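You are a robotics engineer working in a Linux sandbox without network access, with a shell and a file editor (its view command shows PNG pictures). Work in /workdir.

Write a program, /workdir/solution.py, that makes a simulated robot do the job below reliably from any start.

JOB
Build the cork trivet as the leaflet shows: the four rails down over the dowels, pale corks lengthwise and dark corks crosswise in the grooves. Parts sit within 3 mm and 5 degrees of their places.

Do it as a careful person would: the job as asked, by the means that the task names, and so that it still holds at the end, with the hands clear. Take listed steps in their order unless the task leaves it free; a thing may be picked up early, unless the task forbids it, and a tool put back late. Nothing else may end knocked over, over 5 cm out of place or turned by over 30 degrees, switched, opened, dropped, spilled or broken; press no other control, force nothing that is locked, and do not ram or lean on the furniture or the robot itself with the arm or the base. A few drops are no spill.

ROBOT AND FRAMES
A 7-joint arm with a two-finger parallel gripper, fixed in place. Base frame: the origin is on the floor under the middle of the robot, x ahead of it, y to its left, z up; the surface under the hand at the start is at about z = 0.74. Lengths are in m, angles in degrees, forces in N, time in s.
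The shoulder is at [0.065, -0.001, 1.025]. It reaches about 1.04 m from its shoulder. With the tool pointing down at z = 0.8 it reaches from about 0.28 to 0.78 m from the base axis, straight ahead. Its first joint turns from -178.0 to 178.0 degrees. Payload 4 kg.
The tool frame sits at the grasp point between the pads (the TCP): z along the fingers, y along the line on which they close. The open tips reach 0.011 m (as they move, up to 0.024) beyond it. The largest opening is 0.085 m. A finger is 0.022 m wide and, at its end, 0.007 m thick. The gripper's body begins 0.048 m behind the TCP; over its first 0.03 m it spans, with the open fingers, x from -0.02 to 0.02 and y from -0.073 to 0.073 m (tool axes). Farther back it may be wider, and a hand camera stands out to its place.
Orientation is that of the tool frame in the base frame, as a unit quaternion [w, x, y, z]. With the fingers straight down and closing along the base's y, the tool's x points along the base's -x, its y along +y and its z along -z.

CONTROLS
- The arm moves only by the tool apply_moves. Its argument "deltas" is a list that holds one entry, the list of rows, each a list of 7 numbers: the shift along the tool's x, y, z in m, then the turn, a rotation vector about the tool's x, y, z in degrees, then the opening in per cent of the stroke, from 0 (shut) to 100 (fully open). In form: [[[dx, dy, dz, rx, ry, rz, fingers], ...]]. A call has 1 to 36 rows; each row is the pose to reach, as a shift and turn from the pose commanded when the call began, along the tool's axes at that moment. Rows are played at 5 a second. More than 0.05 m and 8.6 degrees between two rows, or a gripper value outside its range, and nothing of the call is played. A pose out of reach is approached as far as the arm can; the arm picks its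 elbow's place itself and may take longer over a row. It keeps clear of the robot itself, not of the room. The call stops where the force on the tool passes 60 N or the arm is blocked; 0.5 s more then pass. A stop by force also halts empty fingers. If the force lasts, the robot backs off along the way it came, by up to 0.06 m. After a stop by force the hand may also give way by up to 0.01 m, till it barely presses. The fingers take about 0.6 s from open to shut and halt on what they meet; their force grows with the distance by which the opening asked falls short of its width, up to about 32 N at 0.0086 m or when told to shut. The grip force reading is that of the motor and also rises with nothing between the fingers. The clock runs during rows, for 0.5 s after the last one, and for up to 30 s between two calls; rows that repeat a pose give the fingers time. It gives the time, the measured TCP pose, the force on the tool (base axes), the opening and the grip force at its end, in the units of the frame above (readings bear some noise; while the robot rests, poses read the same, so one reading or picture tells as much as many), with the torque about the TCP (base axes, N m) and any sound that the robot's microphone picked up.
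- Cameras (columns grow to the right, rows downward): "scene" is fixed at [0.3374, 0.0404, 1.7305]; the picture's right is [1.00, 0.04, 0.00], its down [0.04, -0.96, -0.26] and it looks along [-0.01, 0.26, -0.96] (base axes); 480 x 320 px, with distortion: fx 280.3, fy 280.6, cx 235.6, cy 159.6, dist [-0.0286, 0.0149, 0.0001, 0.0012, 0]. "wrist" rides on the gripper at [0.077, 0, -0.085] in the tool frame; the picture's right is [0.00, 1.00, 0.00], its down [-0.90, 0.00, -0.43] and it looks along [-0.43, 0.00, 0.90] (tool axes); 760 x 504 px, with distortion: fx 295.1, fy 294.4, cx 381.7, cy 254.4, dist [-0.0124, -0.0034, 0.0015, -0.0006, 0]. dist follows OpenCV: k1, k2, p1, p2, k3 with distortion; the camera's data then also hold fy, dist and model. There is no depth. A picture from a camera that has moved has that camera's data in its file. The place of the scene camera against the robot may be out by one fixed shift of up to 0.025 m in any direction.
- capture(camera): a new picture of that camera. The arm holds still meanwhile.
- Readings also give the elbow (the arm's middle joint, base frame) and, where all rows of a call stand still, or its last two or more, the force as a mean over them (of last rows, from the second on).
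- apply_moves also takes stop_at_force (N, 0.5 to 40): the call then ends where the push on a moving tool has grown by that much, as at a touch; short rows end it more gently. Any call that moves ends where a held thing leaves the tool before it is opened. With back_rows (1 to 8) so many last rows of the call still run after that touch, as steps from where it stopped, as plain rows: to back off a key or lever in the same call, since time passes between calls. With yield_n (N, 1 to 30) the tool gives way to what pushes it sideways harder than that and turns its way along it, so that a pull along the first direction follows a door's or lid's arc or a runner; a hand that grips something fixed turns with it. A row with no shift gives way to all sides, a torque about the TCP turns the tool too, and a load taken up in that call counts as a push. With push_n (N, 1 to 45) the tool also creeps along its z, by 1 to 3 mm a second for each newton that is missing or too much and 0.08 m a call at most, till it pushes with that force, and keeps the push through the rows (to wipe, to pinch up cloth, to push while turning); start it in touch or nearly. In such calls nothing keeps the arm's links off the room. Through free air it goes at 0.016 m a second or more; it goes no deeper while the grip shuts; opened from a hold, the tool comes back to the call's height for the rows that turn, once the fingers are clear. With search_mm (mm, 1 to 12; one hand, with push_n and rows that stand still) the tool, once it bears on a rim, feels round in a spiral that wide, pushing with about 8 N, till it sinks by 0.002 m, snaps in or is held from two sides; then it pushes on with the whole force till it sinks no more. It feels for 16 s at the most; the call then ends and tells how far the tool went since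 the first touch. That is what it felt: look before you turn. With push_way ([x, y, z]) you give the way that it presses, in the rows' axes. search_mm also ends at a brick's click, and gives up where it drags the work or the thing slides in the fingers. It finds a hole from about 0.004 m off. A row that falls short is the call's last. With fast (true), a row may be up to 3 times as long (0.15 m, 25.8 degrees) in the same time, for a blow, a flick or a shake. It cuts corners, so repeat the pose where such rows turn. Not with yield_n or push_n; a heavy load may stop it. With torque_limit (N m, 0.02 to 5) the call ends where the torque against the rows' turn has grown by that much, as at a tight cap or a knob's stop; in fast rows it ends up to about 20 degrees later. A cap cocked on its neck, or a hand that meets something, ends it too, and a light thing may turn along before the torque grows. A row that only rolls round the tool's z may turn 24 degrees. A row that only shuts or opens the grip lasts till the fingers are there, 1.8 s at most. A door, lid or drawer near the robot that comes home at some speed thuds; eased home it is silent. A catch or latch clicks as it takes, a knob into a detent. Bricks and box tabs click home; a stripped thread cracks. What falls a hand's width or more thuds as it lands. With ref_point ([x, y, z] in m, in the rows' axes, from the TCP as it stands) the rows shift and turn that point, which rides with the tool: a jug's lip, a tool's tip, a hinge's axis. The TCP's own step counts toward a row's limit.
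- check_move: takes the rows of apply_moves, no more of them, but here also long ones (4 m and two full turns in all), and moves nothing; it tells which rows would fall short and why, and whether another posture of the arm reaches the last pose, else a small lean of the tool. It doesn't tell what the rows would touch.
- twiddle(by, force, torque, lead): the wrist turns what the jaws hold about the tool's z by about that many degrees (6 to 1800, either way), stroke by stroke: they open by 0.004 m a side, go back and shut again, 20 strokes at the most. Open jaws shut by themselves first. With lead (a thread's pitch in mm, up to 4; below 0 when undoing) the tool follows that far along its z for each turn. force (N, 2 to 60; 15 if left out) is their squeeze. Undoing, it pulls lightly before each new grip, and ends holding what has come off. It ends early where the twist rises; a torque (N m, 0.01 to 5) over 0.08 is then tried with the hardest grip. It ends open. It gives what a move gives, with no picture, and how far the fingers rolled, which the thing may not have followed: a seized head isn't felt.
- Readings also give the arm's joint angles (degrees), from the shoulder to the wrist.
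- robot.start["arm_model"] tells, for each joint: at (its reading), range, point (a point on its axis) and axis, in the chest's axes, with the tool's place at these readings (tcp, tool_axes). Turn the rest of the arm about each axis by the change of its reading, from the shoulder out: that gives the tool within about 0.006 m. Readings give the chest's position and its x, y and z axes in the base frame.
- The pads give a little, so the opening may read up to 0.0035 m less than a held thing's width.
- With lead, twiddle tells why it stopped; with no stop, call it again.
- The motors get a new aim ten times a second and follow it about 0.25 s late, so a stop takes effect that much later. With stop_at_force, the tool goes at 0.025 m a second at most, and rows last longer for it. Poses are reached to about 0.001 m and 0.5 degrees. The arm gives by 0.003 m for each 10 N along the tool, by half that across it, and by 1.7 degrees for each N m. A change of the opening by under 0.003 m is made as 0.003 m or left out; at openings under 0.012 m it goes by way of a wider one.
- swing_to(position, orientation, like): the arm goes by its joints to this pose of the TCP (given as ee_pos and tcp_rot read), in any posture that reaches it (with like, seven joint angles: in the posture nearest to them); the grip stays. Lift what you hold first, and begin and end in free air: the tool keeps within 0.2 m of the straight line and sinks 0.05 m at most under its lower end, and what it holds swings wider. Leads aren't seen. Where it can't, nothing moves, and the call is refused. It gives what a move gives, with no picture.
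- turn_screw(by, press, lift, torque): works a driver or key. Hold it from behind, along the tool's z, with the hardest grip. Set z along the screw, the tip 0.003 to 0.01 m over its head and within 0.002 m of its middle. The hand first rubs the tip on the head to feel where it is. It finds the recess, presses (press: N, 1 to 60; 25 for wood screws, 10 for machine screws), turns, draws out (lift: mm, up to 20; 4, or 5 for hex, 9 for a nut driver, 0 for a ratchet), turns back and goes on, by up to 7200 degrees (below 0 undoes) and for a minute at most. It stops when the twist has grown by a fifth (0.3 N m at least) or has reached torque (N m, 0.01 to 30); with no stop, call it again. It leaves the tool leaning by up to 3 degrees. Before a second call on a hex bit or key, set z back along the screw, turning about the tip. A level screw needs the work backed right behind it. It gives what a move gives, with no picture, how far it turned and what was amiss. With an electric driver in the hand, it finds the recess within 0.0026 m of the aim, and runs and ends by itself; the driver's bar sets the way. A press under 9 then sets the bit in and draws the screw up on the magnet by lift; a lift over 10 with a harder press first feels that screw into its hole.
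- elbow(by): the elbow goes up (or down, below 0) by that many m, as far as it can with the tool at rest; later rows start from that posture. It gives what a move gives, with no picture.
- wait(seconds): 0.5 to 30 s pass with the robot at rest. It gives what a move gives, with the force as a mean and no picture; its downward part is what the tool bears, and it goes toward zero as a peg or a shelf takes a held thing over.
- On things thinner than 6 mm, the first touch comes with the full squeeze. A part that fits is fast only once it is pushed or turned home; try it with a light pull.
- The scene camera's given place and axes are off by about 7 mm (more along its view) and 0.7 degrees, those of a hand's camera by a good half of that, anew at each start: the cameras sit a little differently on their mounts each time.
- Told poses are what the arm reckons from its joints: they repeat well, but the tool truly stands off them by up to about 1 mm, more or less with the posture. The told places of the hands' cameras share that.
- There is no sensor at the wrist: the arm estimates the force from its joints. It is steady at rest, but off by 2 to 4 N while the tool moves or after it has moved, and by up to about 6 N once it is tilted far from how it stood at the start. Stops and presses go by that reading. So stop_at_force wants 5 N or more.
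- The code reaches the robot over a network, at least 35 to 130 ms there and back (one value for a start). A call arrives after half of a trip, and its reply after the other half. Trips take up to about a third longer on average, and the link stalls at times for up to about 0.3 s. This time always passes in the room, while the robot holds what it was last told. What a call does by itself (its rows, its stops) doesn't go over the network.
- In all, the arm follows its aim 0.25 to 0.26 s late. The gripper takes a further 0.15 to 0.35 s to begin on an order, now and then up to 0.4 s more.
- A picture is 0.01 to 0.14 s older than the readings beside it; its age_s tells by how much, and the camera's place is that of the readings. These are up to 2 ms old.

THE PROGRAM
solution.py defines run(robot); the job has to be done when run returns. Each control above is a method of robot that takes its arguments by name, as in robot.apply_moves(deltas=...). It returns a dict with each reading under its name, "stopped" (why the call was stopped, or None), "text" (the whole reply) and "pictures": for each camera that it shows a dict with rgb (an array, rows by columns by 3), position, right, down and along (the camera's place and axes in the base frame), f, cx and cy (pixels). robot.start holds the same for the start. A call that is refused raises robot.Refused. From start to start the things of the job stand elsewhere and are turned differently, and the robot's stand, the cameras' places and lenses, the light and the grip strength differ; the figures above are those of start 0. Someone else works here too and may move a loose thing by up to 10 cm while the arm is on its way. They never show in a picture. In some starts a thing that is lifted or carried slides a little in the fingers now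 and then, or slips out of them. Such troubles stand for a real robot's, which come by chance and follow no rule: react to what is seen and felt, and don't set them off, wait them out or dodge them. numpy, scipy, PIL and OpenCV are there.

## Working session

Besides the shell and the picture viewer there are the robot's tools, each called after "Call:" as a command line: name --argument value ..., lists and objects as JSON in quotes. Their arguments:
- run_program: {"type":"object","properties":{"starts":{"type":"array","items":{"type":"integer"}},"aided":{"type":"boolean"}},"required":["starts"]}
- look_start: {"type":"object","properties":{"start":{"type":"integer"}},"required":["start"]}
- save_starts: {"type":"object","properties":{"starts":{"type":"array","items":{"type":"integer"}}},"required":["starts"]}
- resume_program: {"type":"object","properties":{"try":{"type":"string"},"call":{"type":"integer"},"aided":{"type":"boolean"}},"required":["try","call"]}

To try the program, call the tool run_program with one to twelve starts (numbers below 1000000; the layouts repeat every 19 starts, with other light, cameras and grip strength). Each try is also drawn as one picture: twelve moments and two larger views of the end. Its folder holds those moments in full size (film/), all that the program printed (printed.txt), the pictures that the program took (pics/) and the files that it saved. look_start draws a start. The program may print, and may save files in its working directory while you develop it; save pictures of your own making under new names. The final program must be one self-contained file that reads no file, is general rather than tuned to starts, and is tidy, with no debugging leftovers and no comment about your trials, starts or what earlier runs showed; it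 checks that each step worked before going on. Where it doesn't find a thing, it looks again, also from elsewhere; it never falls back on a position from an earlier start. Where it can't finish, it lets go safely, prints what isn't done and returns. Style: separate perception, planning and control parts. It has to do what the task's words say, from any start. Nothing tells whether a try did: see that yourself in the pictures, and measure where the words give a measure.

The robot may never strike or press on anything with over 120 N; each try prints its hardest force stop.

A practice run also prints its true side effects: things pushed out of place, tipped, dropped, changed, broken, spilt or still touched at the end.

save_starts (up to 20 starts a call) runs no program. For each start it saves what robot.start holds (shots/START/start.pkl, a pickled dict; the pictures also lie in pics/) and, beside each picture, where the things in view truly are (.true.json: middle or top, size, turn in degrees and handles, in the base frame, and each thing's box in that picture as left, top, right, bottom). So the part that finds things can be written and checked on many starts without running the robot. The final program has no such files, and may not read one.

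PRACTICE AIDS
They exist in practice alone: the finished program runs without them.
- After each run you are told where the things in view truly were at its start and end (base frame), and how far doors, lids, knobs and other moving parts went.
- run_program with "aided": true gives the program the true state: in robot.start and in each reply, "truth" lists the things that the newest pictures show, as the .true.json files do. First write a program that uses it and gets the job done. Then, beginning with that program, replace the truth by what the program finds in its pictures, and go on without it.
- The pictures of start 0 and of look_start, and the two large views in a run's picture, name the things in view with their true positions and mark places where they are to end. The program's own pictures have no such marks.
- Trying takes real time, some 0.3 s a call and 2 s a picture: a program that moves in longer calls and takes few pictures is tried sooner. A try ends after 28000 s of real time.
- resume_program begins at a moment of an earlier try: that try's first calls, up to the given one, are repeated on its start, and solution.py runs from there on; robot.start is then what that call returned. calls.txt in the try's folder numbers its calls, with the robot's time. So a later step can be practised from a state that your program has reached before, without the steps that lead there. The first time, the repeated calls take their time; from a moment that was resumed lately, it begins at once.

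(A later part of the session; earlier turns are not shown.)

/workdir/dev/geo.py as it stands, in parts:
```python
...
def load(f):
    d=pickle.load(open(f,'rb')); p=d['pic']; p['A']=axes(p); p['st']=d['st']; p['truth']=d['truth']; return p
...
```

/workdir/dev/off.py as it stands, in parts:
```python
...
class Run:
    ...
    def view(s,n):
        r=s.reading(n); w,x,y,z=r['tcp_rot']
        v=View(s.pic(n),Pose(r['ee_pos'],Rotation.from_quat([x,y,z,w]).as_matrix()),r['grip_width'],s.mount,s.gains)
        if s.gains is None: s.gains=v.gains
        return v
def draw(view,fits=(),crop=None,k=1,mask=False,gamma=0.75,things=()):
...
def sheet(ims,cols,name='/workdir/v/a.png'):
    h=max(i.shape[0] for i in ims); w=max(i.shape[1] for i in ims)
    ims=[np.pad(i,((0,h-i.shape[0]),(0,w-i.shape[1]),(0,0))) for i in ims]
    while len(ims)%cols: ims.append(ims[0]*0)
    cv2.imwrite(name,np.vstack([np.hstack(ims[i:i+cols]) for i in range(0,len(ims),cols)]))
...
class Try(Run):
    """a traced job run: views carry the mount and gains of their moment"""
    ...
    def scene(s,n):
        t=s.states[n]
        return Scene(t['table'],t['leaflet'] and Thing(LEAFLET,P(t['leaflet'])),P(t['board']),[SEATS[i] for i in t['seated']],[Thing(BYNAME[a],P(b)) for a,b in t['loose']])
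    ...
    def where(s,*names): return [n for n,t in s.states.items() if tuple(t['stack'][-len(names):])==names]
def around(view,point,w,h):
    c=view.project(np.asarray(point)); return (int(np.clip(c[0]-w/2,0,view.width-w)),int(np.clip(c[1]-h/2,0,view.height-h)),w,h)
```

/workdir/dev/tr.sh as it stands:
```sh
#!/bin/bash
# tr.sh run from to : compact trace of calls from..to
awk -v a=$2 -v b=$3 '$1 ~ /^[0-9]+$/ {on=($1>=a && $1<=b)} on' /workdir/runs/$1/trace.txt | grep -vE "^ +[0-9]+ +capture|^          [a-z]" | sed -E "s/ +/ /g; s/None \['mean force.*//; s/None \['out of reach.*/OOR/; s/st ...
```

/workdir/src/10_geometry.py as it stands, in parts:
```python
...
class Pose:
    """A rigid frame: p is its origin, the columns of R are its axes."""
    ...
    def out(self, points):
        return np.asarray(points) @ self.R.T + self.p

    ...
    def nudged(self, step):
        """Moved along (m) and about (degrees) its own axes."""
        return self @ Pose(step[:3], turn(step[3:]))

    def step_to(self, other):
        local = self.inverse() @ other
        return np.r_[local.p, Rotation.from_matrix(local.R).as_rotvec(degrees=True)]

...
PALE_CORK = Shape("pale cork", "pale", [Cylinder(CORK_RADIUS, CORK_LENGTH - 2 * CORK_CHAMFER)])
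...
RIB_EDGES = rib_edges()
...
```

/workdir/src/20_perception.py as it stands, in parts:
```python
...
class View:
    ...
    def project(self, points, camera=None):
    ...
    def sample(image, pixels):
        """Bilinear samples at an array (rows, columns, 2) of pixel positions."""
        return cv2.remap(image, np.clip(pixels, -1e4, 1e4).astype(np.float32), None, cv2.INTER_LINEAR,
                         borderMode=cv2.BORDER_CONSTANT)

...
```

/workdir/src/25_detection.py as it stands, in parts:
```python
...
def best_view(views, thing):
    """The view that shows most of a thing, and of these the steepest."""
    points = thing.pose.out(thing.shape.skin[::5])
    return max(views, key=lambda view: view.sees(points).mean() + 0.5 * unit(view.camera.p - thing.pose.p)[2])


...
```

```bash
cd /workdir && cat > dev/t6.py <<'E'
exec(open('/workdir/dev/off.py').read())
def pose(r):
    w,x,y,z=r['tcp_rot']; return Pose(r['ee_pos'],Rotation.from_quat([x,y,z,w]).as_matrix())
rows=[]
for d in sys.argv[1:]:
    log=pickle.load(open('runs/'+d+'/log.pkl','rb')); prev=pose(log[0][2]); preverr=None
    for i,(name,kw,r) in enumerate(log[1:],1):
        if not isinstance(r,dict) or 'ee_pos' not in r: continue
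        now=pose(r); err=None
        if name=='apply_moves' and not r['stopped']:
            D=np.array(kw['deltas'][0]); goal=prev.nudged(D[-1,:6]); before=prev.nudged(D[-2,:6]) if len(D)>1 else prev
            err=(now.p-goal.p)*1e3; rot=goal.step_to(now)[3:]
            last=(goal.p-before.p)*1e3
            rows.append((i,len(D),'stop_at_force' in kw,err,preverr,last,rot))
        prev=now; preverr=err
E=np.array([r[3] for r in rows]); L=np.array([np.linalg.norm(r[5]) for r in rows]); F=np.array([r[2] for r in rows])
for tag,k in (('still',L<.01),('feel',F&(L>.01)),('move',~F&(L>.01))):
    e=np.linalg.norm(E[k,:2],axis=1); print(tag,k.sum(),'std',E[k].std(0),'mean',E[k].mean(0),'xy pct50/90/max',np.percentile(e,[50,90,100]),'rot std',np.array([r[6] for r in rows])[k].std(0))
    a=np.array([(r[3],r[4]) for r,kk in zip(rows,k) if kk and r[4] is not None]); print('   corr with previous error',[round(np.corrcoef(a[:,0,j],a[:,1,j])[0,1],2) for j in range(3)], 'with last step',[round(np.corrcoef(E[k][:,j],np.array([r[5] for r in rows])[k][:,j])[0,1],2) for j in range(3)])
for r in rows[40:62]: print(r[0],r[1],r[2],r[3].round(1),r[5].round(1))
E
python3 dev/t6.py 010_start0 011_start1 011_start2 011_start3 2>/dev/null; for s in 2 3 8; do grep '!!' runs/011_start$s/trace.txt | head -3 | cut -c1-100; done
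```

```text
still 116 std [0.222 0.166 0.361] mean [-0.01   0.017  0.045] xy pct50/90/max [0.1   0.338 1.118] rot std [0.084 0.105 0.141]
   corr with previous error [np.float64(-0.34), np.float64(-0.24), np.float64(-0.22)] with last step [np.float64(nan), np.float64(nan), np.float64(nan)]
feel 81 std [0.398 0.431 0.69 ] mean [0.088 0.036 0.129] xy pct50/90/max [0.521 0.9   1.26 ] rot std [0.198 0.188 0.156]
   corr with previous error [np.float64(-0.5), np.float64(-0.56), np.float64(-0.09)] with last step [np.float64(0.09), np.float64(-0.15), np.float64(-0.06)]
move 549 std [0.7   0.601 0.96 ] mean [-0.071 -0.005  0.033] xy pct50/90/max [0.64  1.362 4.107] rot std [0.179 0.173 0.184]
   corr with previous error [np.float64(-0.28), np.float64(-0.24), np.float64(-0.34)] with last step [np.float64(0.15), np.float64(0.04), np.float64(0.05)]
69 1 False [0.1 0.1 0.1] [0. 0. 0.]
71 2 False [-0.4  0.5 -0.4] [-0.  -0.   4.5]
72 16 False [0.2 0.5 0.3] [0.5 0.4 4.8]
74 5 False [-0.2 -1.  -0.3] [ 4.4 -4.1 -0.3]
76 3 False [-1.  -0.  -0.6] [-0.   0.  -8.4]
77 8 True [0.8 0.6 0.2] [ 0.   0.  -3.5]
78 1 False [-0.1  0.   0. ] [0. 0. 0.]
79 3 False [ 0.4 -0.   0.3] [0.  0.  4.5]
80 17 False [-0.3 -0.9 -0.6] [  0.   -0.  -11.6]
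82 2 False [-0.3 -0.   0.3] [ 4.5 -3.9  0.2]
83 7 True [ 0.   0.6 -0.1] [-0.  -0.  -3.4]
85 1 False [ 0.  -0.1  0.1] [0. 0. 0.]
86 3 False [-0.1 -0.5  0.2] [-0.  -0.   4.5]
87 1 False [ 0.  -0.1  0. ] [0. 0. 0.]
89 2 False [-0.1  0.5  0.1] [0.  0.  4.5]
90 6 False [ 0.6 -0.1  0.5] [ 0.4 -5.4  2.6]
92 7 False [-0.3 -0.  -1.3] [-1.   5.9 -0.2]
94 3 False [ 0.5 -0.1 -0.2] [ 0. -0. -8.]
95 8 True [0.3 0.1 0.6] [-0.  -0.  -3.5]
96 1 False [-0.1  0.1  0.1] [0. 0. 0.]
97 3 False [ 0.  -0.6  0.7] [0.  0.  4.5]
98 18 False [-0.6 -0.1 -0.7] [  0.    0.  -11.5]
 180   !! assemble the pale cork does not go into its seat
 180   !! set_down there is no room to set the pale cork down
 180   !! set_down there is no room to set the pale cork down
 250   !! assemble the pale cork does not go into its seat
 250   !! set_down there is no room to set the pale cork down
 250   !! set_down there is no room to set the pale cork down
  66   !! pick the fingers did not close on the long rail
 163   !! assemble the pale cork does not go into its seat
 166   !! set_down something lies where the part was to be set down
```

```bash
cd /workdir && cat > dev/t7.py <<'E'
exec(open('/workdir/dev/off.py').read())
def pose(r):
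    w,x,y,z=r['tcp_rot']; return Pose(r['ee_pos'],Rotation.from_quat([x,y,z,w]).as_matrix())
d=sys.argv[1]; a,b=map(int,sys.argv[2:4])
log=pickle.load(open('runs/'+d+'/log.pkl','rb')); prev=cmd=None
for i,(name,kw,r) in enumerate(log):
    if not isinstance(r,dict) or 'ee_pos' not in r: continue
    now=pose(r)
    if name=='apply_moves' and not r['stopped'] and i>=a:
        D=np.array(kw['deltas'][0]); cmd=cmd.nudged(D[-1,:6]); A=prev.nudged(D[-1,:6])
        if i<=b: print(i,len(D),'F' if 'stop_at_force' in kw else ' ','A',((now.p-A.p)*1e3).round(1),'B',((now.p-cmd.p)*1e3).round(1),cmd.step_to(now)[3:].round(2))
    else:
        cmd=now
        if a<=i<=b: print(i,name,r['stopped'])
    prev=now
print(log[98][2]['text'])
E
python3 dev/t7.py 011_start1 72 100
```

```text
72 16   A [-0.3  0.1  0.2] B [-0.3  0.1  0.2] [ 0.1  -0.06  0.11]
74 15   A [-0.4  0.6 -0.6] B [-0.4  0.5 -0.5] [-0.03 -0.06  0.06]
76 4   A [ 0.2 -0.4 -0.4] B [-0.1  0.1 -0.8] [ 0.07  0.22 -0.33]
77 8 F A [-0.   0.1  0.7] B [-0.3  0.3 -0.1] [-0.1  -0.05 -0.3 ]
78 1   A [0.  0.  0.1] B [-0.3  0.3  0. ] [-0.1  -0.05 -0.3 ]
79 3   A [-0.1  0.4 -0.5] B [-0.4  0.6 -0.5] [-0.1  -0.05 -0.41]
80 20   A [ 0.  -0.7  0.6] B [1.1 0.6 0.2] [-0.05 -0.1  -0.17]
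81 8 F A [-0.4 -0.  -0. ] B [0.7 0.5 0.2] [ 0.01 -0.35  0.03]
82 1   A [ 0.  -0.1 -0.1] B [0.7 0.4 0.1] [ 0.01 -0.35  0.03]
83 4   A [-0.4 -0.2  0.1] B [0.3 0.4 0.2] [ 0.01 -0.35  0.03]
84 3   A [ 0.2 -0.5 -0.1] B [0.7 0.1 0.1] [-0.26  0.17 -0.44]
86 3   A [-0.9  0.2  0. ] B [0.  0.4 0.2] [-0.02  0.01 -0.1 ]
87 8 F A [0.9 0.  0. ] B [0.9 0.4 0.2] [ 0.21 -0.14 -0.16]
88 1   A [0.  0.1 0.1] B [0.9 0.5 0.3] [ 0.21 -0.14 -0.16]
89 3   A [-0.3  0.  -1. ] B [ 0.8  0.5 -0.7] [ 0.21 -0.14 -0.16]
90 19   A [-0.   0.1 -0.9] B [ 0.5 -0.2 -0.4] [ 0.15 -0.04 -0.08]
92 2   A [-0.2 -0.5  0.8] B [ 0.3 -0.7  0.3] [ 0.17 -0.18  0.01]
93 6 F A [0.3 1.  4.1] B [0.5 0.2 4.4] [ 0.18 -0.07  0.11]
95 1   A [0.1 0.  0.1] B [0.6 0.2 4.5] [ 0.13 -0.22  0.11]
96 3   A [-0.4 -0.4 -4.4] B [ 0.3 -0.1  0.1] [ 0.18 -0.07  0.11]
97 1   A [ 0.   0.  -0.3] B [ 0.3 -0.1 -0.2] [ 0.13 -0.22 -0.41]
98 apply_moves stopped in row 7: the force on the tool changed by as much as was asked; the commanded pose now lies on the row's line, as far along as the tool got
99 2   A [0.3 0.8 0.4] B [0.3 0.8 0.4] [0.1  0.05 0.  ]
100 apply_moves stopped in row 8: the force on the tool changed by as much as was asked; the commanded pose now lies on the row's line, as far along as the tool got
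t: 174.3
ee_pos: [0.2651, 0.4877, 0.792]
tcp_rot: [0.0, 0.885, 0.466, 0.001]
ft_force: [-1.6, -0.8, 0.2]
ft_torque: [-0.08, -0.14, 0.03]
grip_width: 0.0
grip_force: 29.2
joint angles: [56.2, 47.6, -18.7, 87.5, 18.7, 47.9, -26.3]
elbow: [0.237, 0.254, 1.3099]
joints allow a turn about the tool's z of: [210.0, -230.0]
chest position: [-0.0, -0.0001, 1.0246]
chest axes: [[1.0, 0.0, 0.0], [0.0, 1.0, 0.0], [0.0, 0.0, 1.0]]
stopped in row 7: the force on the tool changed by as much as was asked; the commanded pose now lies on the row's line, as far along as the tool got
```

```bash
cd /workdir && dev/tr.sh 011_start2 148 180 | grep -v "> "; echo; dev/tr.sh 011_start3 205 240 | grep -v "> " | grep -vE "fit_part.* (1.00|0.9.)/"
```

```text
 148 mv 1 t=244 [0.3913,-0.1967,0.8115] j [-32,31,-1,116,1,33,38] g 0.0 F [1.5,1.4,-0.3] 
 149 mv 6 t=246 [0.3918,-0.1975,0.7957] j [-32,33,-1,117,1,30,38] g 0.0 F [2.6,0.2,2.9] TOUCH6
 149 feel left 0.0070 
 150 mv 2 t=247 [0.3915,-0.1979,0.8079] j [-32,31,-1,117,1,32,38] g 0.0 F [1.8,0.1,2.3]
 151 mv 4 t=248 [0.3662,-0.1449,0.8611] j [-42,17,-12,130,-9,24,48] g 0.0848 F [3.7,-0.6,2.3]
 152 fit_board 0.90/0.97 [-0.43,0.01,-0.56,0.02,-0.02,0.09] 
 152 fit_part long rail 1.00/0.12 [-1.06,-0.63,-0.07,0.0,0.02,-0.01] 
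 152 fit_part long rail 1.00/0.25 [-0.57,0.34,-0.27,0.0,0.01,0.01] 
 152 fit_part short rail 0.90/0.89 [0.36,-0.53,-1.35,0.0,-0.02,0.01] 
 152 fit_part short rail 0.92/0.86 [-0.32,0.22,-0.75,-0.0,-0.03,0.12] 
 152 fit_part pale cork 1.00/0.93 [-0.44,-0.38,-0.4,0.0,0.02,-0.08] 
 152 choose_part pale cork [0.4437,0.1338,0.7565] 100 up[0.0,0.0,1.0] 
 152 plan_grasp ([0.4437,0.1338,0.7795],'lean',[0.0,0.0,-0.0],'tw -10',0.064,True,0.0) 
 153 mv 9 t=251 [0.4435,0.1337,0.8597] j [16,28,-4,109,2,44,-12] g 0.064 F [0.3,-2.1,3.2]
 154 fit_loose pale cork 1.00/0.93 [-0.42,-0.92,0.31,0.0,0.0,-0.01] z 0.7569 
 154 plan_grasp ([0.4447,0.1335,0.7798],'lean',[-0.0,-0.0,0.0],'tw -10',0.064,True,0.0) 
 155 mv 3 t=252 [0.445,0.1334,0.8091] j [16,33,-3,112,3,34,-13] g 0.064 F [1.8,1.4,3.9]
 156 mv 8 t=255 [0.4452,0.1336,0.78] j [17,37,-3,114,4,30,-13] g 0.064 F [3.2,0.7,2.9]
 156 feel left 0.0000 
 157 mv 1 t=256 [0.4453,0.1336,0.7803] j [17,37,-3,114,4,30,-13] g 0.0487 F [3.1,0.8,2.9] 
 158 mv 3 t=258 [0.4444,0.1334,0.8103] j [16,33,-3,112,3,34,-13] g 0.0487 F [1.5,-0.7,0.5]
 159 mv 20 t=262 [0.4194,-0.193,0.8118] j [-32,33,-5,112,5,35,32] g 0.0487 F [2.3,-0.3,1.1]
 160 fit_part pale cork 0.60/0.12 [-0.0,0.88,-1.99,0.0,-0.01,0.06] 
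 160 fit_part pale cork 0.91/0.00 [0.0,-10.57,18.06,-0.0,0.21,0.04] 
 160 fit_board 0.96/1.00 [0.54,-0.21,-0.66,0.07,-0.06,0.07] 
 161 mv 8 t=265 [0.4087,-0.1948,0.8] j [-33,34,-5,114,5,32,33] g 0.0487 F [3.0,1.0,1.9] TOUCH6
 161 feel left 0.0156 
 162 mv 3 t=266 [0.4081,-0.1954,0.8257] j [-33,31,-5,113,5,37,33] g 0.0487 F [2.2,0.2,-0.8]
 163 mv 4 t=267 [0.4081,-0.1952,0.7928] j [-34,35,-5,115,5,31,33] g 0.0487 F [2.9,-0.4,5.9]
 164 fit_part pale cork 0.80/0.00 [0.0,-1.87,3.74,-0.0,-0.03,0.09] 
 164 fit_part pale cork 0.80/0.00 [0.0,-1.96,3.89,-0.0,0.04,0.16] 
 164 fit_board 0.15/0.15 [0.53,-0.46,-0.02,-0.0,-0.01,1.5] 
 165 mv 7 t=270 [0.3665,-0.146,0.8613] j [-46,18,-16,130,-6,25,44] g 0.0487 F [2.8,-0.1,1.8]
 166 fit_board 0.20/0.21 [0.85,-0.65,-0.05,0.0,-0.01,0.59] 
 166 find_board 0.92/0.99 [1.91,-5.51,-0.46,0.01,-0.07,-2.52] 
 167 mv 1 t=271 [0.3608,-0.1455,0.8611] j [-45,17,-15,131,-6,23,42] g 0.0487 F [1.8,-0.6,0.9]
 168 fit_board 0.91/0.98 [-0.08,0.09,-0.57,-0.0,-0.05,-0.03] 
 169 mv 7 t=273 [0.4,-0.1971,0.7925] j [-34,34,-5,116,4,30,33] g 0.0487 F [4.3,0.9,11.5]
 170 fit_part pale cork 0.73/0.00 [0.0,-0.59,-0.33,-0.0,-0.16,0.19] 
 170 fit_part pale cork 0.75/0.00 [0.0,-0.59,-0.32,0.0,-0.3,0.22] 
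 170 fit_board 0.14/0.99 [1.28,-1.4,-0.16,0.05,-0.14,-1.39] 
 171 mv 7 t=275 [0.3584,-0.1449,0.8583] j [-46,17,-16,132,-6,22,42] g 0.0487 F [2.6,-1.0,2.6]
 172 fit_board 0.16/0.92 [0.91,-0.81,-0.32,0.02,-0.02,-1.88] 
 172 find_board 0.89/0.97 [0.68,-7.74,-0.51,0.02,-0.04,-1.86] 
 173 mv 1 t=277 [0.3535,-0.1451,0.8609] j [-46,16,-15,132,-6,23,41] g 0.0487 F [2.4,-0.7,1.0]
 174 fit_board 0.91/0.97 [0.04,0.18,-0.51,0.02,-0.04,-0.02] 
 175 mv 7 t=279 [0.3897,-0.1986,0.7923] j [-35,34,-4,117,4,29,31] g 0.0487 F [1.9,2.5,11.3]
 176 fit_part pale cork 0.91/0.00 [0.0,0.51,0.65,0.0,0.04,-0.01] 
 176 fit_board 0.11/0.22 [1.79,1.19,0.15,-0.01,-0.01,0.14] 
 177 mv 7 t=281 [0.3519,-0.1438,0.8582] j [-46,16,-16,133,-6,22,40] g 0.0487 F [3.0,0.7,0.9]
 178 fit_board 0.11/0.92 [2.09,0.11,-0.11,0.02,-0.01,-2.05] 
 178 find_board 0.87/0.96 [1.85,-6.64,-0.21,0.03,-0.04,-2.08] 
 179 mv 1 t=282 [0.3468,-0.146,0.8617] j [-47,15,-16,134,-7,22,40] g 0.0487 F [2.4,-0.4,0.3]
 180 fit_board 0.89/0.99 [-0.45,-0.29,-0.59,0.01,-0.05,0.0] 
 180 !! assemble the pale cork does not go into its seat
 180 plan_rest None 
 180 !! set_down there is no room to set the pale cork down
 180 plan_rest None 
 180 !! set_down there is no room to set the pale cork down
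 180 plan_rest None 
 180 !! set_down there is no room to set the pale cork down
 180 plan_rest None 
 180 !! set_down there is no room to set the pale cork down
 180 plan_rest None 
 180 !! set_down there is no room to set the pale cork down
 180 plan_rest None 
 180 !! set_down there is no room to set the pale cork down
 180 plan_rest None 
 180 !! set_down there is no room to set the pale cork down
 180 plan_rest None 
 180 !! set_down there is no room to set the pale cork down
 180 plan_rest None 
 180 !! set_down there is no room to set the pale cork down
 180 plan_rest None 
 180 !! set_down there is no room to set the pale cork down
 180 plan_rest None 
 180 !! set_down there is no room to set the pale cork down
 180 plan_rest None 
 180 !! set_down there is no room to set the pale cork down
 180 plan_rest None 
 180 !! set_down there is no room to set the pale cork down
 180 plan_rest None 
 180 !! set_down there is no room to set the pale cork down
 180 plan_rest None 
 180 !! set_down there is no room to set the pale cork down

 205 elbow t=327 [0.3724,-0.0089,0.8612] j [-20,14,-22,136,19,20,-25] g 0.0851 F [1.4,-1.0,0.6] OOR
 205 choose_part pale cork [0.4799,0.3318,0.7572] 90 up[-0.0,0.0,1.0] 
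 205 plan_grasp ([0.4799,0.3318,0.7801],'lean',[-0.0,-0.0,0.0],'tw -38',0.064,True,0.0) 
 206 mv 11 t=330 [0.481,0.3321,0.8598] j [26,43,-22,82,18,58,-52] g 0.0643 F [0.5,0.7,1.6]
 207 fit_loose pale cork 1.00/1.00 [-0.32,-1.78,-0.28,-0.0,-0.0,-0.05] z 0.7569 
 207 plan_grasp ([0.4817,0.3315,0.7799],'lean',[0.0,0.0,-0.0],'tw -38',0.064,True,0.0) 
 208 mv 3 t=332 [0.4821,0.3305,0.8095] j [25,47,-22,85,21,52,-53] g 0.0643 F [0.6,-0.6,0.5]
 209 mv 8 t=334 [0.4808,0.3314,0.78] j [26,50,-21,86,21,48,-54] g 0.0643 F [-1.4,-0.5,1.4]
 209 feel left 0.0000 
 210 mv 1 t=336 [0.4813,0.3315,0.7803] j [26,50,-21,86,21,48,-54] g 0.0486 F [-0.5,-0.3,1.2] 
 211 mv 3 t=337 [0.4812,0.3314,0.8104] j [26,47,-22,85,20,52,-53] g 0.0486 F [-0.3,0.4,0.3]
 212 mv 19 t=342 [0.3956,0.0446,0.8098] j [-8,30,-21,124,21,29,-35] g 0.0486 F [1.9,-0.4,1.4]
 213 fit_board 0.81/1.00 [-0.11,0.21,-0.36,0.09,0.12,0.15] 
 214 mv 6 t=344 [0.3959,0.0444,0.7861] j [-6,33,-18,126,23,25,-37] g 0.0486 F [1.4,-0.7,2.1]
 214 feel left 0.0000 
 215 mv 1 t=345 [0.3959,0.0444,0.7862] j [-6,33,-18,126,23,25,-37] g 0.056 F [1.4,-1.1,2.3] 
 216 mv 3 t=346 [0.3964,0.0446,0.8116] j [-9,29,-21,124,20,30,-34] g 0.056 F [1.0,-1.1,1.0]
 217 mv 1 t=348 [0.3964,0.0446,0.8114] j [-9,29,-21,124,20,30,-34] g 0.0 F [1.1,-0.8,1.0] 
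 218 mv 6 t=349 [0.395,0.0438,0.7958] j [-6,31,-18,125,22,27,-36] g 0.0 F [0.6,-0.6,2.4] TOUCH6
 218 feel left 0.0071 
 219 mv 2 t=350 [0.3949,0.0443,0.8073] j [-7,30,-20,125,21,29,-35] g 0.0 F [0.5,-0.2,1.7]
 220 mv 4 t=352 [0.3719,-0.0096,0.8619] j [-20,14,-22,136,19,20,-25] g 0.0851 F [0.1,-0.8,0.0]
 221 fit_board 1.00/1.00 [0.07,0.09,-0.44,-0.0,-0.02,-0.17] 
 222 elbow t=353 [0.372,-0.0093,0.8616] j [-20,14,-22,136,19,20,-26] g 0.0851 F [0.9,-1.2,-0.2] OOR
 222 choose_part pale cork [0.3665,0.337,0.7575] 84 up[-0.0,-0.0,1.0] 
 222 plan_grasp ([0.3665,0.337,0.7804],'lean',[-0.0,0.0,0.0],'tw -53',0.064,True,0.0) 
 223 mv 10 t=356 [0.3671,0.3378,0.8593] j [33,35,-23,99,17,50,-69] g 0.0643 F [0.5,-1.1,1.0]
 224 fit_loose pale cork 1.00/0.92 [-0.04,-1.6,0.06,0.0,0.0,-0.09] z 0.7575 
 224 plan_grasp ([0.3681,0.3368,0.7805],'lean',[-0.0,0.0,0.0],'tw -53',0.064,True,0.0) 
 225 mv 3 t=357 [0.3689,0.336,0.8095] j [34,39,-20,102,19,42,-70] g 0.0643 F [-0.4,-1.0,0.2]
 226 mv 8 t=360 [0.3679,0.3374,0.7807] j [35,43,-20,103,22,38,-73] g 0.0643 F [0.0,0.1,0.5]
 226 feel left 0.0000 
 227 mv 1 t=361 [0.3681,0.3375,0.781] j [35,42,-20,103,22,38,-73] g 0.0486 F [0.2,0.1,0.4] 
 228 mv 3 t=363 [0.3681,0.3368,0.8111] j [34,39,-21,102,20,42,-71] g 0.0486 F [-0.4,0.3,-0.6]
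 229 mv 19 t=367 [0.4223,0.0417,0.8096] j [-11,32,-24,120,23,33,-36] g 0.0486 F [0.5,0.3,1.4]
 230 fit_part pale cork 0.58/0.38 [0.08,-0.6,-1.22,-0.0,-0.02,0.04] 
 230 fit_board 0.86/1.00 [0.13,-0.05,-0.54,0.05,0.04,0.01] 
 231 mv 6 t=370 [0.4144,0.0426,0.794] j [-9,33,-22,122,25,29,-37] g 0.0486 F [0.8,0.4,2.3] TOUCH6
 231 feel left 0.0089 
 232 mv 3 t=371 [0.4134,0.0419,0.8191] j [-12,30,-24,121,22,33,-35] g 0.0486 F [-1.3,-1.5,-0.4]
 233 mv 3 t=372 [0.4138,0.0427,0.794] j [-9,33,-21,122,24,28,-38] g 0.0486 F [1.4,-2.1,2.6]
 234 fit_part pale cork 0.75/0.12 [0.02,0.16,0.19,-0.0,-0.05,0.1] 
 234 fit_part pale cork 0.84/0.00 [-0.0,-8.83,16.55,0.0,-0.53,0.19] 
 234 fit_board 0.20/0.98 [-1.46,0.27,-0.37,0.05,0.05,1.11] 
 235 mv 7 t=374 [0.3714,-0.0099,0.8606] j [-22,14,-25,136,22,20,-28] g 0.0486 F [1.0,-0.4,0.2]
 236 fit_board 0.16/0.98 [-1.64,-1.13,-0.25,0.01,-0.04,1.58] 
 236 find_board 0.98/1.00 [-1.52,-4.68,-0.33,-0.01,-0.02,1.58] 
 237 mv 1 t=376 [0.3685,-0.008,0.8616] j [-22,14,-26,137,22,21,-27] g 0.0486 F [1.1,-0.8,0.0]
 238 fit_board 0.97/1.00 [-0.07,0.01,-0.4,-0.02,-0.01,0.01] 
 239 mv 8 t=378 [0.3981,0.0455,0.7845] j [-8,34,-21,125,26,25,-38] g 0.0493 F [-2.8,-3.1,21.8]
 240 fit_part pale cork 0.26/0.00 [-0.0,0.01,0.01,0.0,-0.14,0.25] 
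 240 fit_part pale cork 0.60/0.08 [-0.18,-7.23,14.06,-0.0,-0.3,-0.2] 
 240 fit_board 0.14/0.82 [-0.57,0.74,-0.35,0.06,0.01,1.88] 
```

```bash
cd /workdir && dev/tr.sh 011_start8 55 66 | grep -v "> "; python3 - <<'E'
import pickle,numpy as np
for d in ('010_start0','011_start1','011_start2','011_start3','011_start8'):
    log=pickle.load(open('/workdir/runs/'+d+'/log.pkl','rb'))
    if d!='011_start8': continue
    last={}
    for i,(n,kw,r) in enumerate(log[:90]):
        if isinstance(r,dict) and r.get('truth'):
            s=[(t['centre'],t['yaw']) for t in r['truth'] if t['name']=='long frame rail']
            if s!=last and i>30: print(i,n,r.get('t'),s)
            last=s
E
grep -hE "fit_part (long|short)" runs/011_start*/trace.txt runs/010_start0/trace.txt | awk '{print}' | wc -l; for s in 1 2 3 8; do grep -hE "on_dowels|calibrate \(" runs/011_start$s/trace.txt | tail -5 | cut -c1-130; done
```

```text
 55 mv 7 t=97 [0.3753,0.4767,0.7881] j [59,50,6,78,-5,52,-4] g 0.0 F [-0.5,1.2,0.9] TOUCH7
 55 feel left 0.0074 
 56 mv 2 t=98 [0.3753,0.477,0.7999] j [59,50,6,77,-5,53,-4] g 0.0 F [-1.4,0.1,-0.8]
 57 mv 17 t=102 [0.4675,0.3938,0.8615] j [24,49,-26,73,9,63,91] g 0.0851 F [0.1,0.6,0.1]
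 58 fit_board 0.89/0.90 [-0.1,0.2,0.17,0.03,0.02,0.0] 
 59 elbow t=103 [0.4672,0.3942,0.8616] j [28,48,-19,73,3,63,95] g 0.0851 F [-0.6,-1.0,-0.4] OOR
 59 fit_part long rail 0.82/0.61 [-0.66,0.04,-1.04,0.0,-0.02,0.24] 
 59 choose_part long rail [0.0765,0.5181,0.748] 118 up[-0.0,0.01,1.0] 
 59 plan_grasp ([0.0729,0.5255,0.7729],'lean',[-0.0,1.0,0.0],'tw 29',0.034,True,float64(0.0)) 
 60 mv 12 t=106 [0.0729,0.5244,0.8525] j [85,40,-6,86,4,54,26] g 0.0336 F [0.6,0.2,0.1]
 61 fit_loose long rail 0.98/0.67 [-0.76,0.19,-0.24,0.54,-0.17,-0.15] z 0.7477 
 61 plan_grasp ([0.0733,0.5248,0.7727],'lean',[-0.0,1.0,0.0],'tw 30',0.034,True,float64(0.0)) 
 62 mv 3 t=108 [0.0735,0.5248,0.8014] j [84,45,-6,88,4,48,26] g 0.0336 F [-0.7,-0.7,0.0]
 63 mv 7 t=110 [0.0733,0.5249,0.7735] j [84,48,-6,88,5,45,26] g 0.0336 F [-0.2,0.4,-0.1]
 63 feel left 0.0000 
 64 mv 1 t=111 [0.0734,0.5253,0.7736] j [84,48,-6,88,5,44,26] g 0.0 F [-0.1,0.6,-0.5] 
 65 mv 1 t=112 [0.0734,0.5253,0.7736] j [84,48,-6,88,5,44,26] g 0.034 F [-0.1,0.6,-0.6] 
 66 mv 4 t=114 [0.0734,0.5253,0.8136] j [84,44,-7,87,5,50,26] g 0.034 F [-0.6,1.1,0.4]
 66 !! pick the fingers did not close on the long rail
45 apply_moves 82.2 [([0.078, 0.518, 0.748], 118.0), ([0.359, 0.229, 0.748], -20.0)]
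46 apply_moves 83.3 [([0.078, 0.518, 0.748], 118.0), ([0.359, 0.229, 0.778], -20.0)]
47 apply_moves 87.6 [([0.078, 0.518, 0.748], 118.0), ([0.358, 0.491, 0.783], 48.0)]
49 apply_moves 88.7 [([0.078, 0.518, 0.748], 118.0), ([0.376, 0.476, 0.783], 48.0)]
50 apply_moves 90.6 [([0.078, 0.518, 0.748], 118.0), ([0.376, 0.477, 0.759], 48.0)]
52 apply_moves 92.2 [([0.078, 0.518, 0.748], 118.0), ([0.376, 0.477, 0.756], 48.0)]
62 apply_moves 108.0 [([0.112, 0.483, 0.748], 118.0), ([0.376, 0.477, 0.756], 48.0)]
63 apply_moves 110.0 [([0.142, 0.451, 0.748], 117.0), ([0.376, 0.477, 0.756], 48.0)]
88 apply_moves 157.6 [([0.142, 0.451, 0.748], 118.0), ([0.376, 0.477, 0.756], 48.0)]
89 apply_moves 158.8 [([0.142, 0.451, 0.779], 118.0), ([0.376, 0.477, 0.756], 48.0)]
213
  48    on_dowels (np.True_, [-0.28, -0.17, 0.65, -1.87, 0.03, 179.86]) (0.00s)
  66    on_dowels (np.True_, [0.15, 0.19, 2.84, -0.69, -0.44, 179.96]) (0.00s)
  94    on_dowels (np.True_, [1.04, 0.26, 6.0, 0.01, -0.36, -0.2]) (0.00s)
 179    on_dowels (np.False_, [0.22, 0.21, 4.56, -0.06, -1.71, 0.31]) (0.00s)
 190    on_dowels (np.True_, [0.08, 0.06, -0.77, 0.03, 0.02, -0.02]) (0.00s)
  33    calibrate ([1.0, 0.9, -6.21, 0.15, -0.16, 0.4], [0.424, -0.1362, 0.7399], -81.54, np.float64(0.48106312941897666)) (0.14s)
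  47    on_dowels (np.True_, [-0.22, -0.5, 0.69, -2.68, 0.28, 179.86]) (0.00s)
  78    on_dowels (np.True_, [-0.15, 0.11, 4.79, 0.9, -0.04, -179.99]) (0.00s)
 101    on_dowels (np.True_, [0.18, -0.47, 1.74, 0.35, 0.5, -0.15]) (0.00s)
 129    on_dowels (np.True_, [-0.85, 0.39, -0.65, 0.03, 0.3, 0.05]) (0.00s)
  36    calibrate ([-0.3, 2.82, 6.19, -0.41, -0.34, -0.4], [0.4303, -0.0152, 0.7402], -96.6, np.float64(0.3028286435666361)) (0.14
  74    on_dowels (np.True_, [0.11, -0.37, 2.49, 0.01, -0.78, -0.03]) (0.00s)
  92    on_dowels (np.True_, [0.81, -0.06, 4.6, 0.04, -0.46, 0.02]) (0.00s)
 110    on_dowels (np.True_, [-0.09, -0.33, -0.42, 0.08, -0.05, -0.02]) (0.00s)
 128    on_dowels (np.True_, [0.25, 0.25, 0.71, -0.92, 0.04, 179.94]) (0.00s)
  36    calibrate ([-2.77, -0.26, -0.76, -0.15, 0.08, -0.31], [0.424, 0.4329, 0.7403], -131.83, np.float64(0.34840226248770256)) (
  51    on_dowels (np.True_, [-0.24, -0.09, 0.07, -0.1, 1.97, 0.12]) (0.00s)
  94    on_dowels (np.True_, [0.35, -0.19, 6.32, 0.41, -0.06, 179.96]) (0.00s)
 112    on_dowels (np.True_, [0.24, -0.03, 1.76, 1.59, 0.37, -179.61]) (0.00s)
 133    on_dowels (np.True_, [0.07, 0.26, 0.69, 0.09, -0.87, 0.16]) (0.00s)
```

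```bash
cd /workdir && python3 dev/t5.py 011_start1 011_start2 011_start3 011_start8 | grep -v "^011" | cut -c1-150; cat > dev/t8.py <<'E'
exec(open('/workdir/dev/off.py').read())
ims=[]
for d in ('010_start0','011_start1','011_start2','011_start3','011_start8'):
    R=Try(d); ins=R.where('inspect','view_board'); vs=[R.view(n) for n in R.where('take_stock','sweep')[:8]]
    sc=R.scene(ins[0]); out=[]
    for p in sc.loose:
        if p.shape is PALE_CORK:
            v=best_view(vs,p); c=v.sample(v.soft,v.project(p.pose.out([(x,0,.012) for x in (-.015,0,.015)]))[None])[0].mean(0); l=np.log(c+4); out.append([c[1],l[0]-l[1],l[1]-l[2]])
    v=R.view(ins[0]); e=RIB_EDGES; c=v.sample(v.soft,v.project(sc.board.out(e.points-.0015*e.off))[None])[0]; l=np.log(c+4)
    print(d,R.gains,'survey pale',np.min(out,0).round(2),np.max(out,0).round(2),'ribs',np.percentile(np.c_[c[:,1],l[:,0]-l[:,1],l[:,1]-l[:,2]],[10,90],axis=0).round(2).tolist())
    v=R.view(ins[-1] if d!='010_start0' else ins[0]); ims.append(draw(v,[],around(v,R.scene(ins[-1]).board.p,380,280),1))
sheet(ims,3)
E
python3 dev/t8.py
```

```text
   ('dark cork', False) 120 min [ 0.    0.    0.    0.01 41.85  0.21  0.37] max [ 0.33  0.11  0.05  0.1  71.13  0.28  0.45]
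   ('long rail', False) 3 min [ 0.    0.    0.    0.01 83.27  0.21  0.36] max [ 0.    0.    0.    0.01 87.63  0.23  0.39]
   ('long rail', True) 37 min [ 0.71  0.25  0.44  0.98 55.2   0.23  0.26] max [ 0.86  0.71  0.78  1.   67.67  0.29  0.33]
   ('pale cork', False) 120 min [ 0.46  0.43  0.44  1.   46.11  0.21  0.36] max [ 1.    1.    0.99  1.   68.86  0.29  0.45]
   ('short rail', False) 26 min [ 0.    0.    0.    0.   60.45 -0.13  0.22] max [ 1.    0.93  0.94  1.   89.62  0.27  0.3 ]
   ('short rail', True) 14 min [ 0.92  0.86  0.9   0.98 57.67  0.27  0.29] max [ 1.    0.96  0.98  1.   64.96  0.3   0.32]
   ('dark cork', False) 36 min [ 0.    0.    0.    0.   47.49  0.22  0.36] max [ 0.    0.14  0.    0.02 70.14  0.27  0.41]
   ('long rail', False) 3 min [ 0.    0.    0.    0.   82.64  0.22  0.35] max [ 0.    0.    0.    0.01 89.24  0.23  0.37]
   ('long rail', True) 9 min [ 0.83  0.12  0.35  1.   56.05  0.25  0.28] max [ 1.    0.66  0.78  1.   68.11  0.28  0.32]
   ('pale cork', False) 35 min [ 0.5   0.46  0.53  1.   50.72  0.22  0.38] max [ 1.    0.86  0.93  1.   69.94  0.29  0.43]
   ('pale cork', True) 1 min [  1.     1.     1.     1.   138.98   0.16   0.32] max [  1.     1.     1.     1.   138.98   0.16   0.32]
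   ('short rail', False) 7 min [ 0.    0.    0.    0.   57.    0.03  0.21] max [ 0.04  0.11  0.05  0.   97.81  0.14  0.31]
   ('short rail', True) 5 min [ 0.88  0.86  0.87  1.   52.84  0.26  0.28] max [ 0.92  0.93  0.92  1.   74.18  0.29  0.3 ]
   ('dark cork', False) 60 min [ 0.    0.    0.    0.01 41.44  0.23  0.37] max [ 0.79  0.2   0.29  0.21 70.23  0.28  0.44]
   ('long rail', False) 3 min [ 0.    0.    0.    0.02 75.01  0.22  0.36] max [ 0.    0.    0.    0.13 91.97  0.24  0.38]
   ('long rail', True) 17 min [ 0.76  0.25  0.5   0.99 50.6   0.25  0.27] max [ 1.    0.61  0.77  1.   72.22  0.29  0.32]
   ('pale cork', False) 45 min [ 0.25  0.46  0.4   0.99 48.49  0.22  0.34] max [ 1.    0.71  0.85  1.   69.58  0.29  0.44]
   ('pale cork', True) 15 min [  1.     0.93   0.96   1.   122.62   0.15   0.29] max [  1.     1.     1.     1.   157.75   0.19   0.34]
   ('short rail', False) 7 min [ 0.    0.    0.    0.   69.02 -0.07  0.21] max [ 0.02  0.11  0.05  0.04 83.76  0.09  0.25]
   ('short rail', True) 13 min [ 0.9   0.75  0.83  0.99 51.62  0.25  0.28] max [ 0.94  0.93  0.93  1.   64.81  0.3   0.31]
   ('dark cork', False) 36 min [ 0.    0.    0.    0.   52.27  0.23  0.35] max [ 0.    0.    0.    0.02 70.09  0.28  0.43]
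   ('long rail', False) 4 min [ 0.    0.    0.    0.   94.2   0.21  0.38] max [  0.     0.     0.     0.   101.24   0.24   0.4 ]
   ('long rail', True) 8 min [ 0.8   0.25  0.5   0.99 61.34  0.25  0.27] max [ 1.    0.61  0.74  1.   71.14  0.27  0.31]
   ('pale cork', False) 36 min [ 0.5   0.5   0.53  1.   60.8   0.2   0.36] max [ 1.    1.    1.    1.   77.37  0.27  0.42]
   ('short rail', False) 9 min [ 0.    0.    0.    0.   59.58  0.    0.18] max [ 0.06  0.18  0.09  0.01 85.2   0.14  0.3 ]
   ('short rail', True) 3 min [ 0.88  0.86  0.87  1.   68.57  0.25  0.26] max [ 0.94  0.89  0.91  1.   71.82  0.26  0.27]
010_start0 [0.938 0.947 0.979] survey pale [152.15   0.12   0.27] [180.35   0.16   0.31] ribs [[89.84, 0.2, 0.34], [111.83, 0.25, 0.38]]
011_start1 [0.94  0.946 0.933] survey pale [168.57   0.13   0.27] [194.41   0.17   0.31] ribs [[93.19, 0.2, 0.33], [115.45, 0.25, 0.38]]
011_start2 [0.955 0.935 0.924] survey pale [168.15   0.13   0.27] [201.82   0.17   0.3 ] ribs [[90.76, 0.2, 0.34], [119.85, 0.24, 0.38]]
011_start3 [1.048 1.05  1.041] survey pale [153.09   0.14   0.28] [167.68   0.18   0.31] ribs [[97.43, 0.21, 0.34], [120.37, 0.25, 0.37]]
011_start8 [0.897 0.941 0.948] survey pale [165.64   0.13   0.27] [182.73   0.16   0.31] ribs [[97.31, 0.19, 0.34], [115.09, 0.24, 0.37]]
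```

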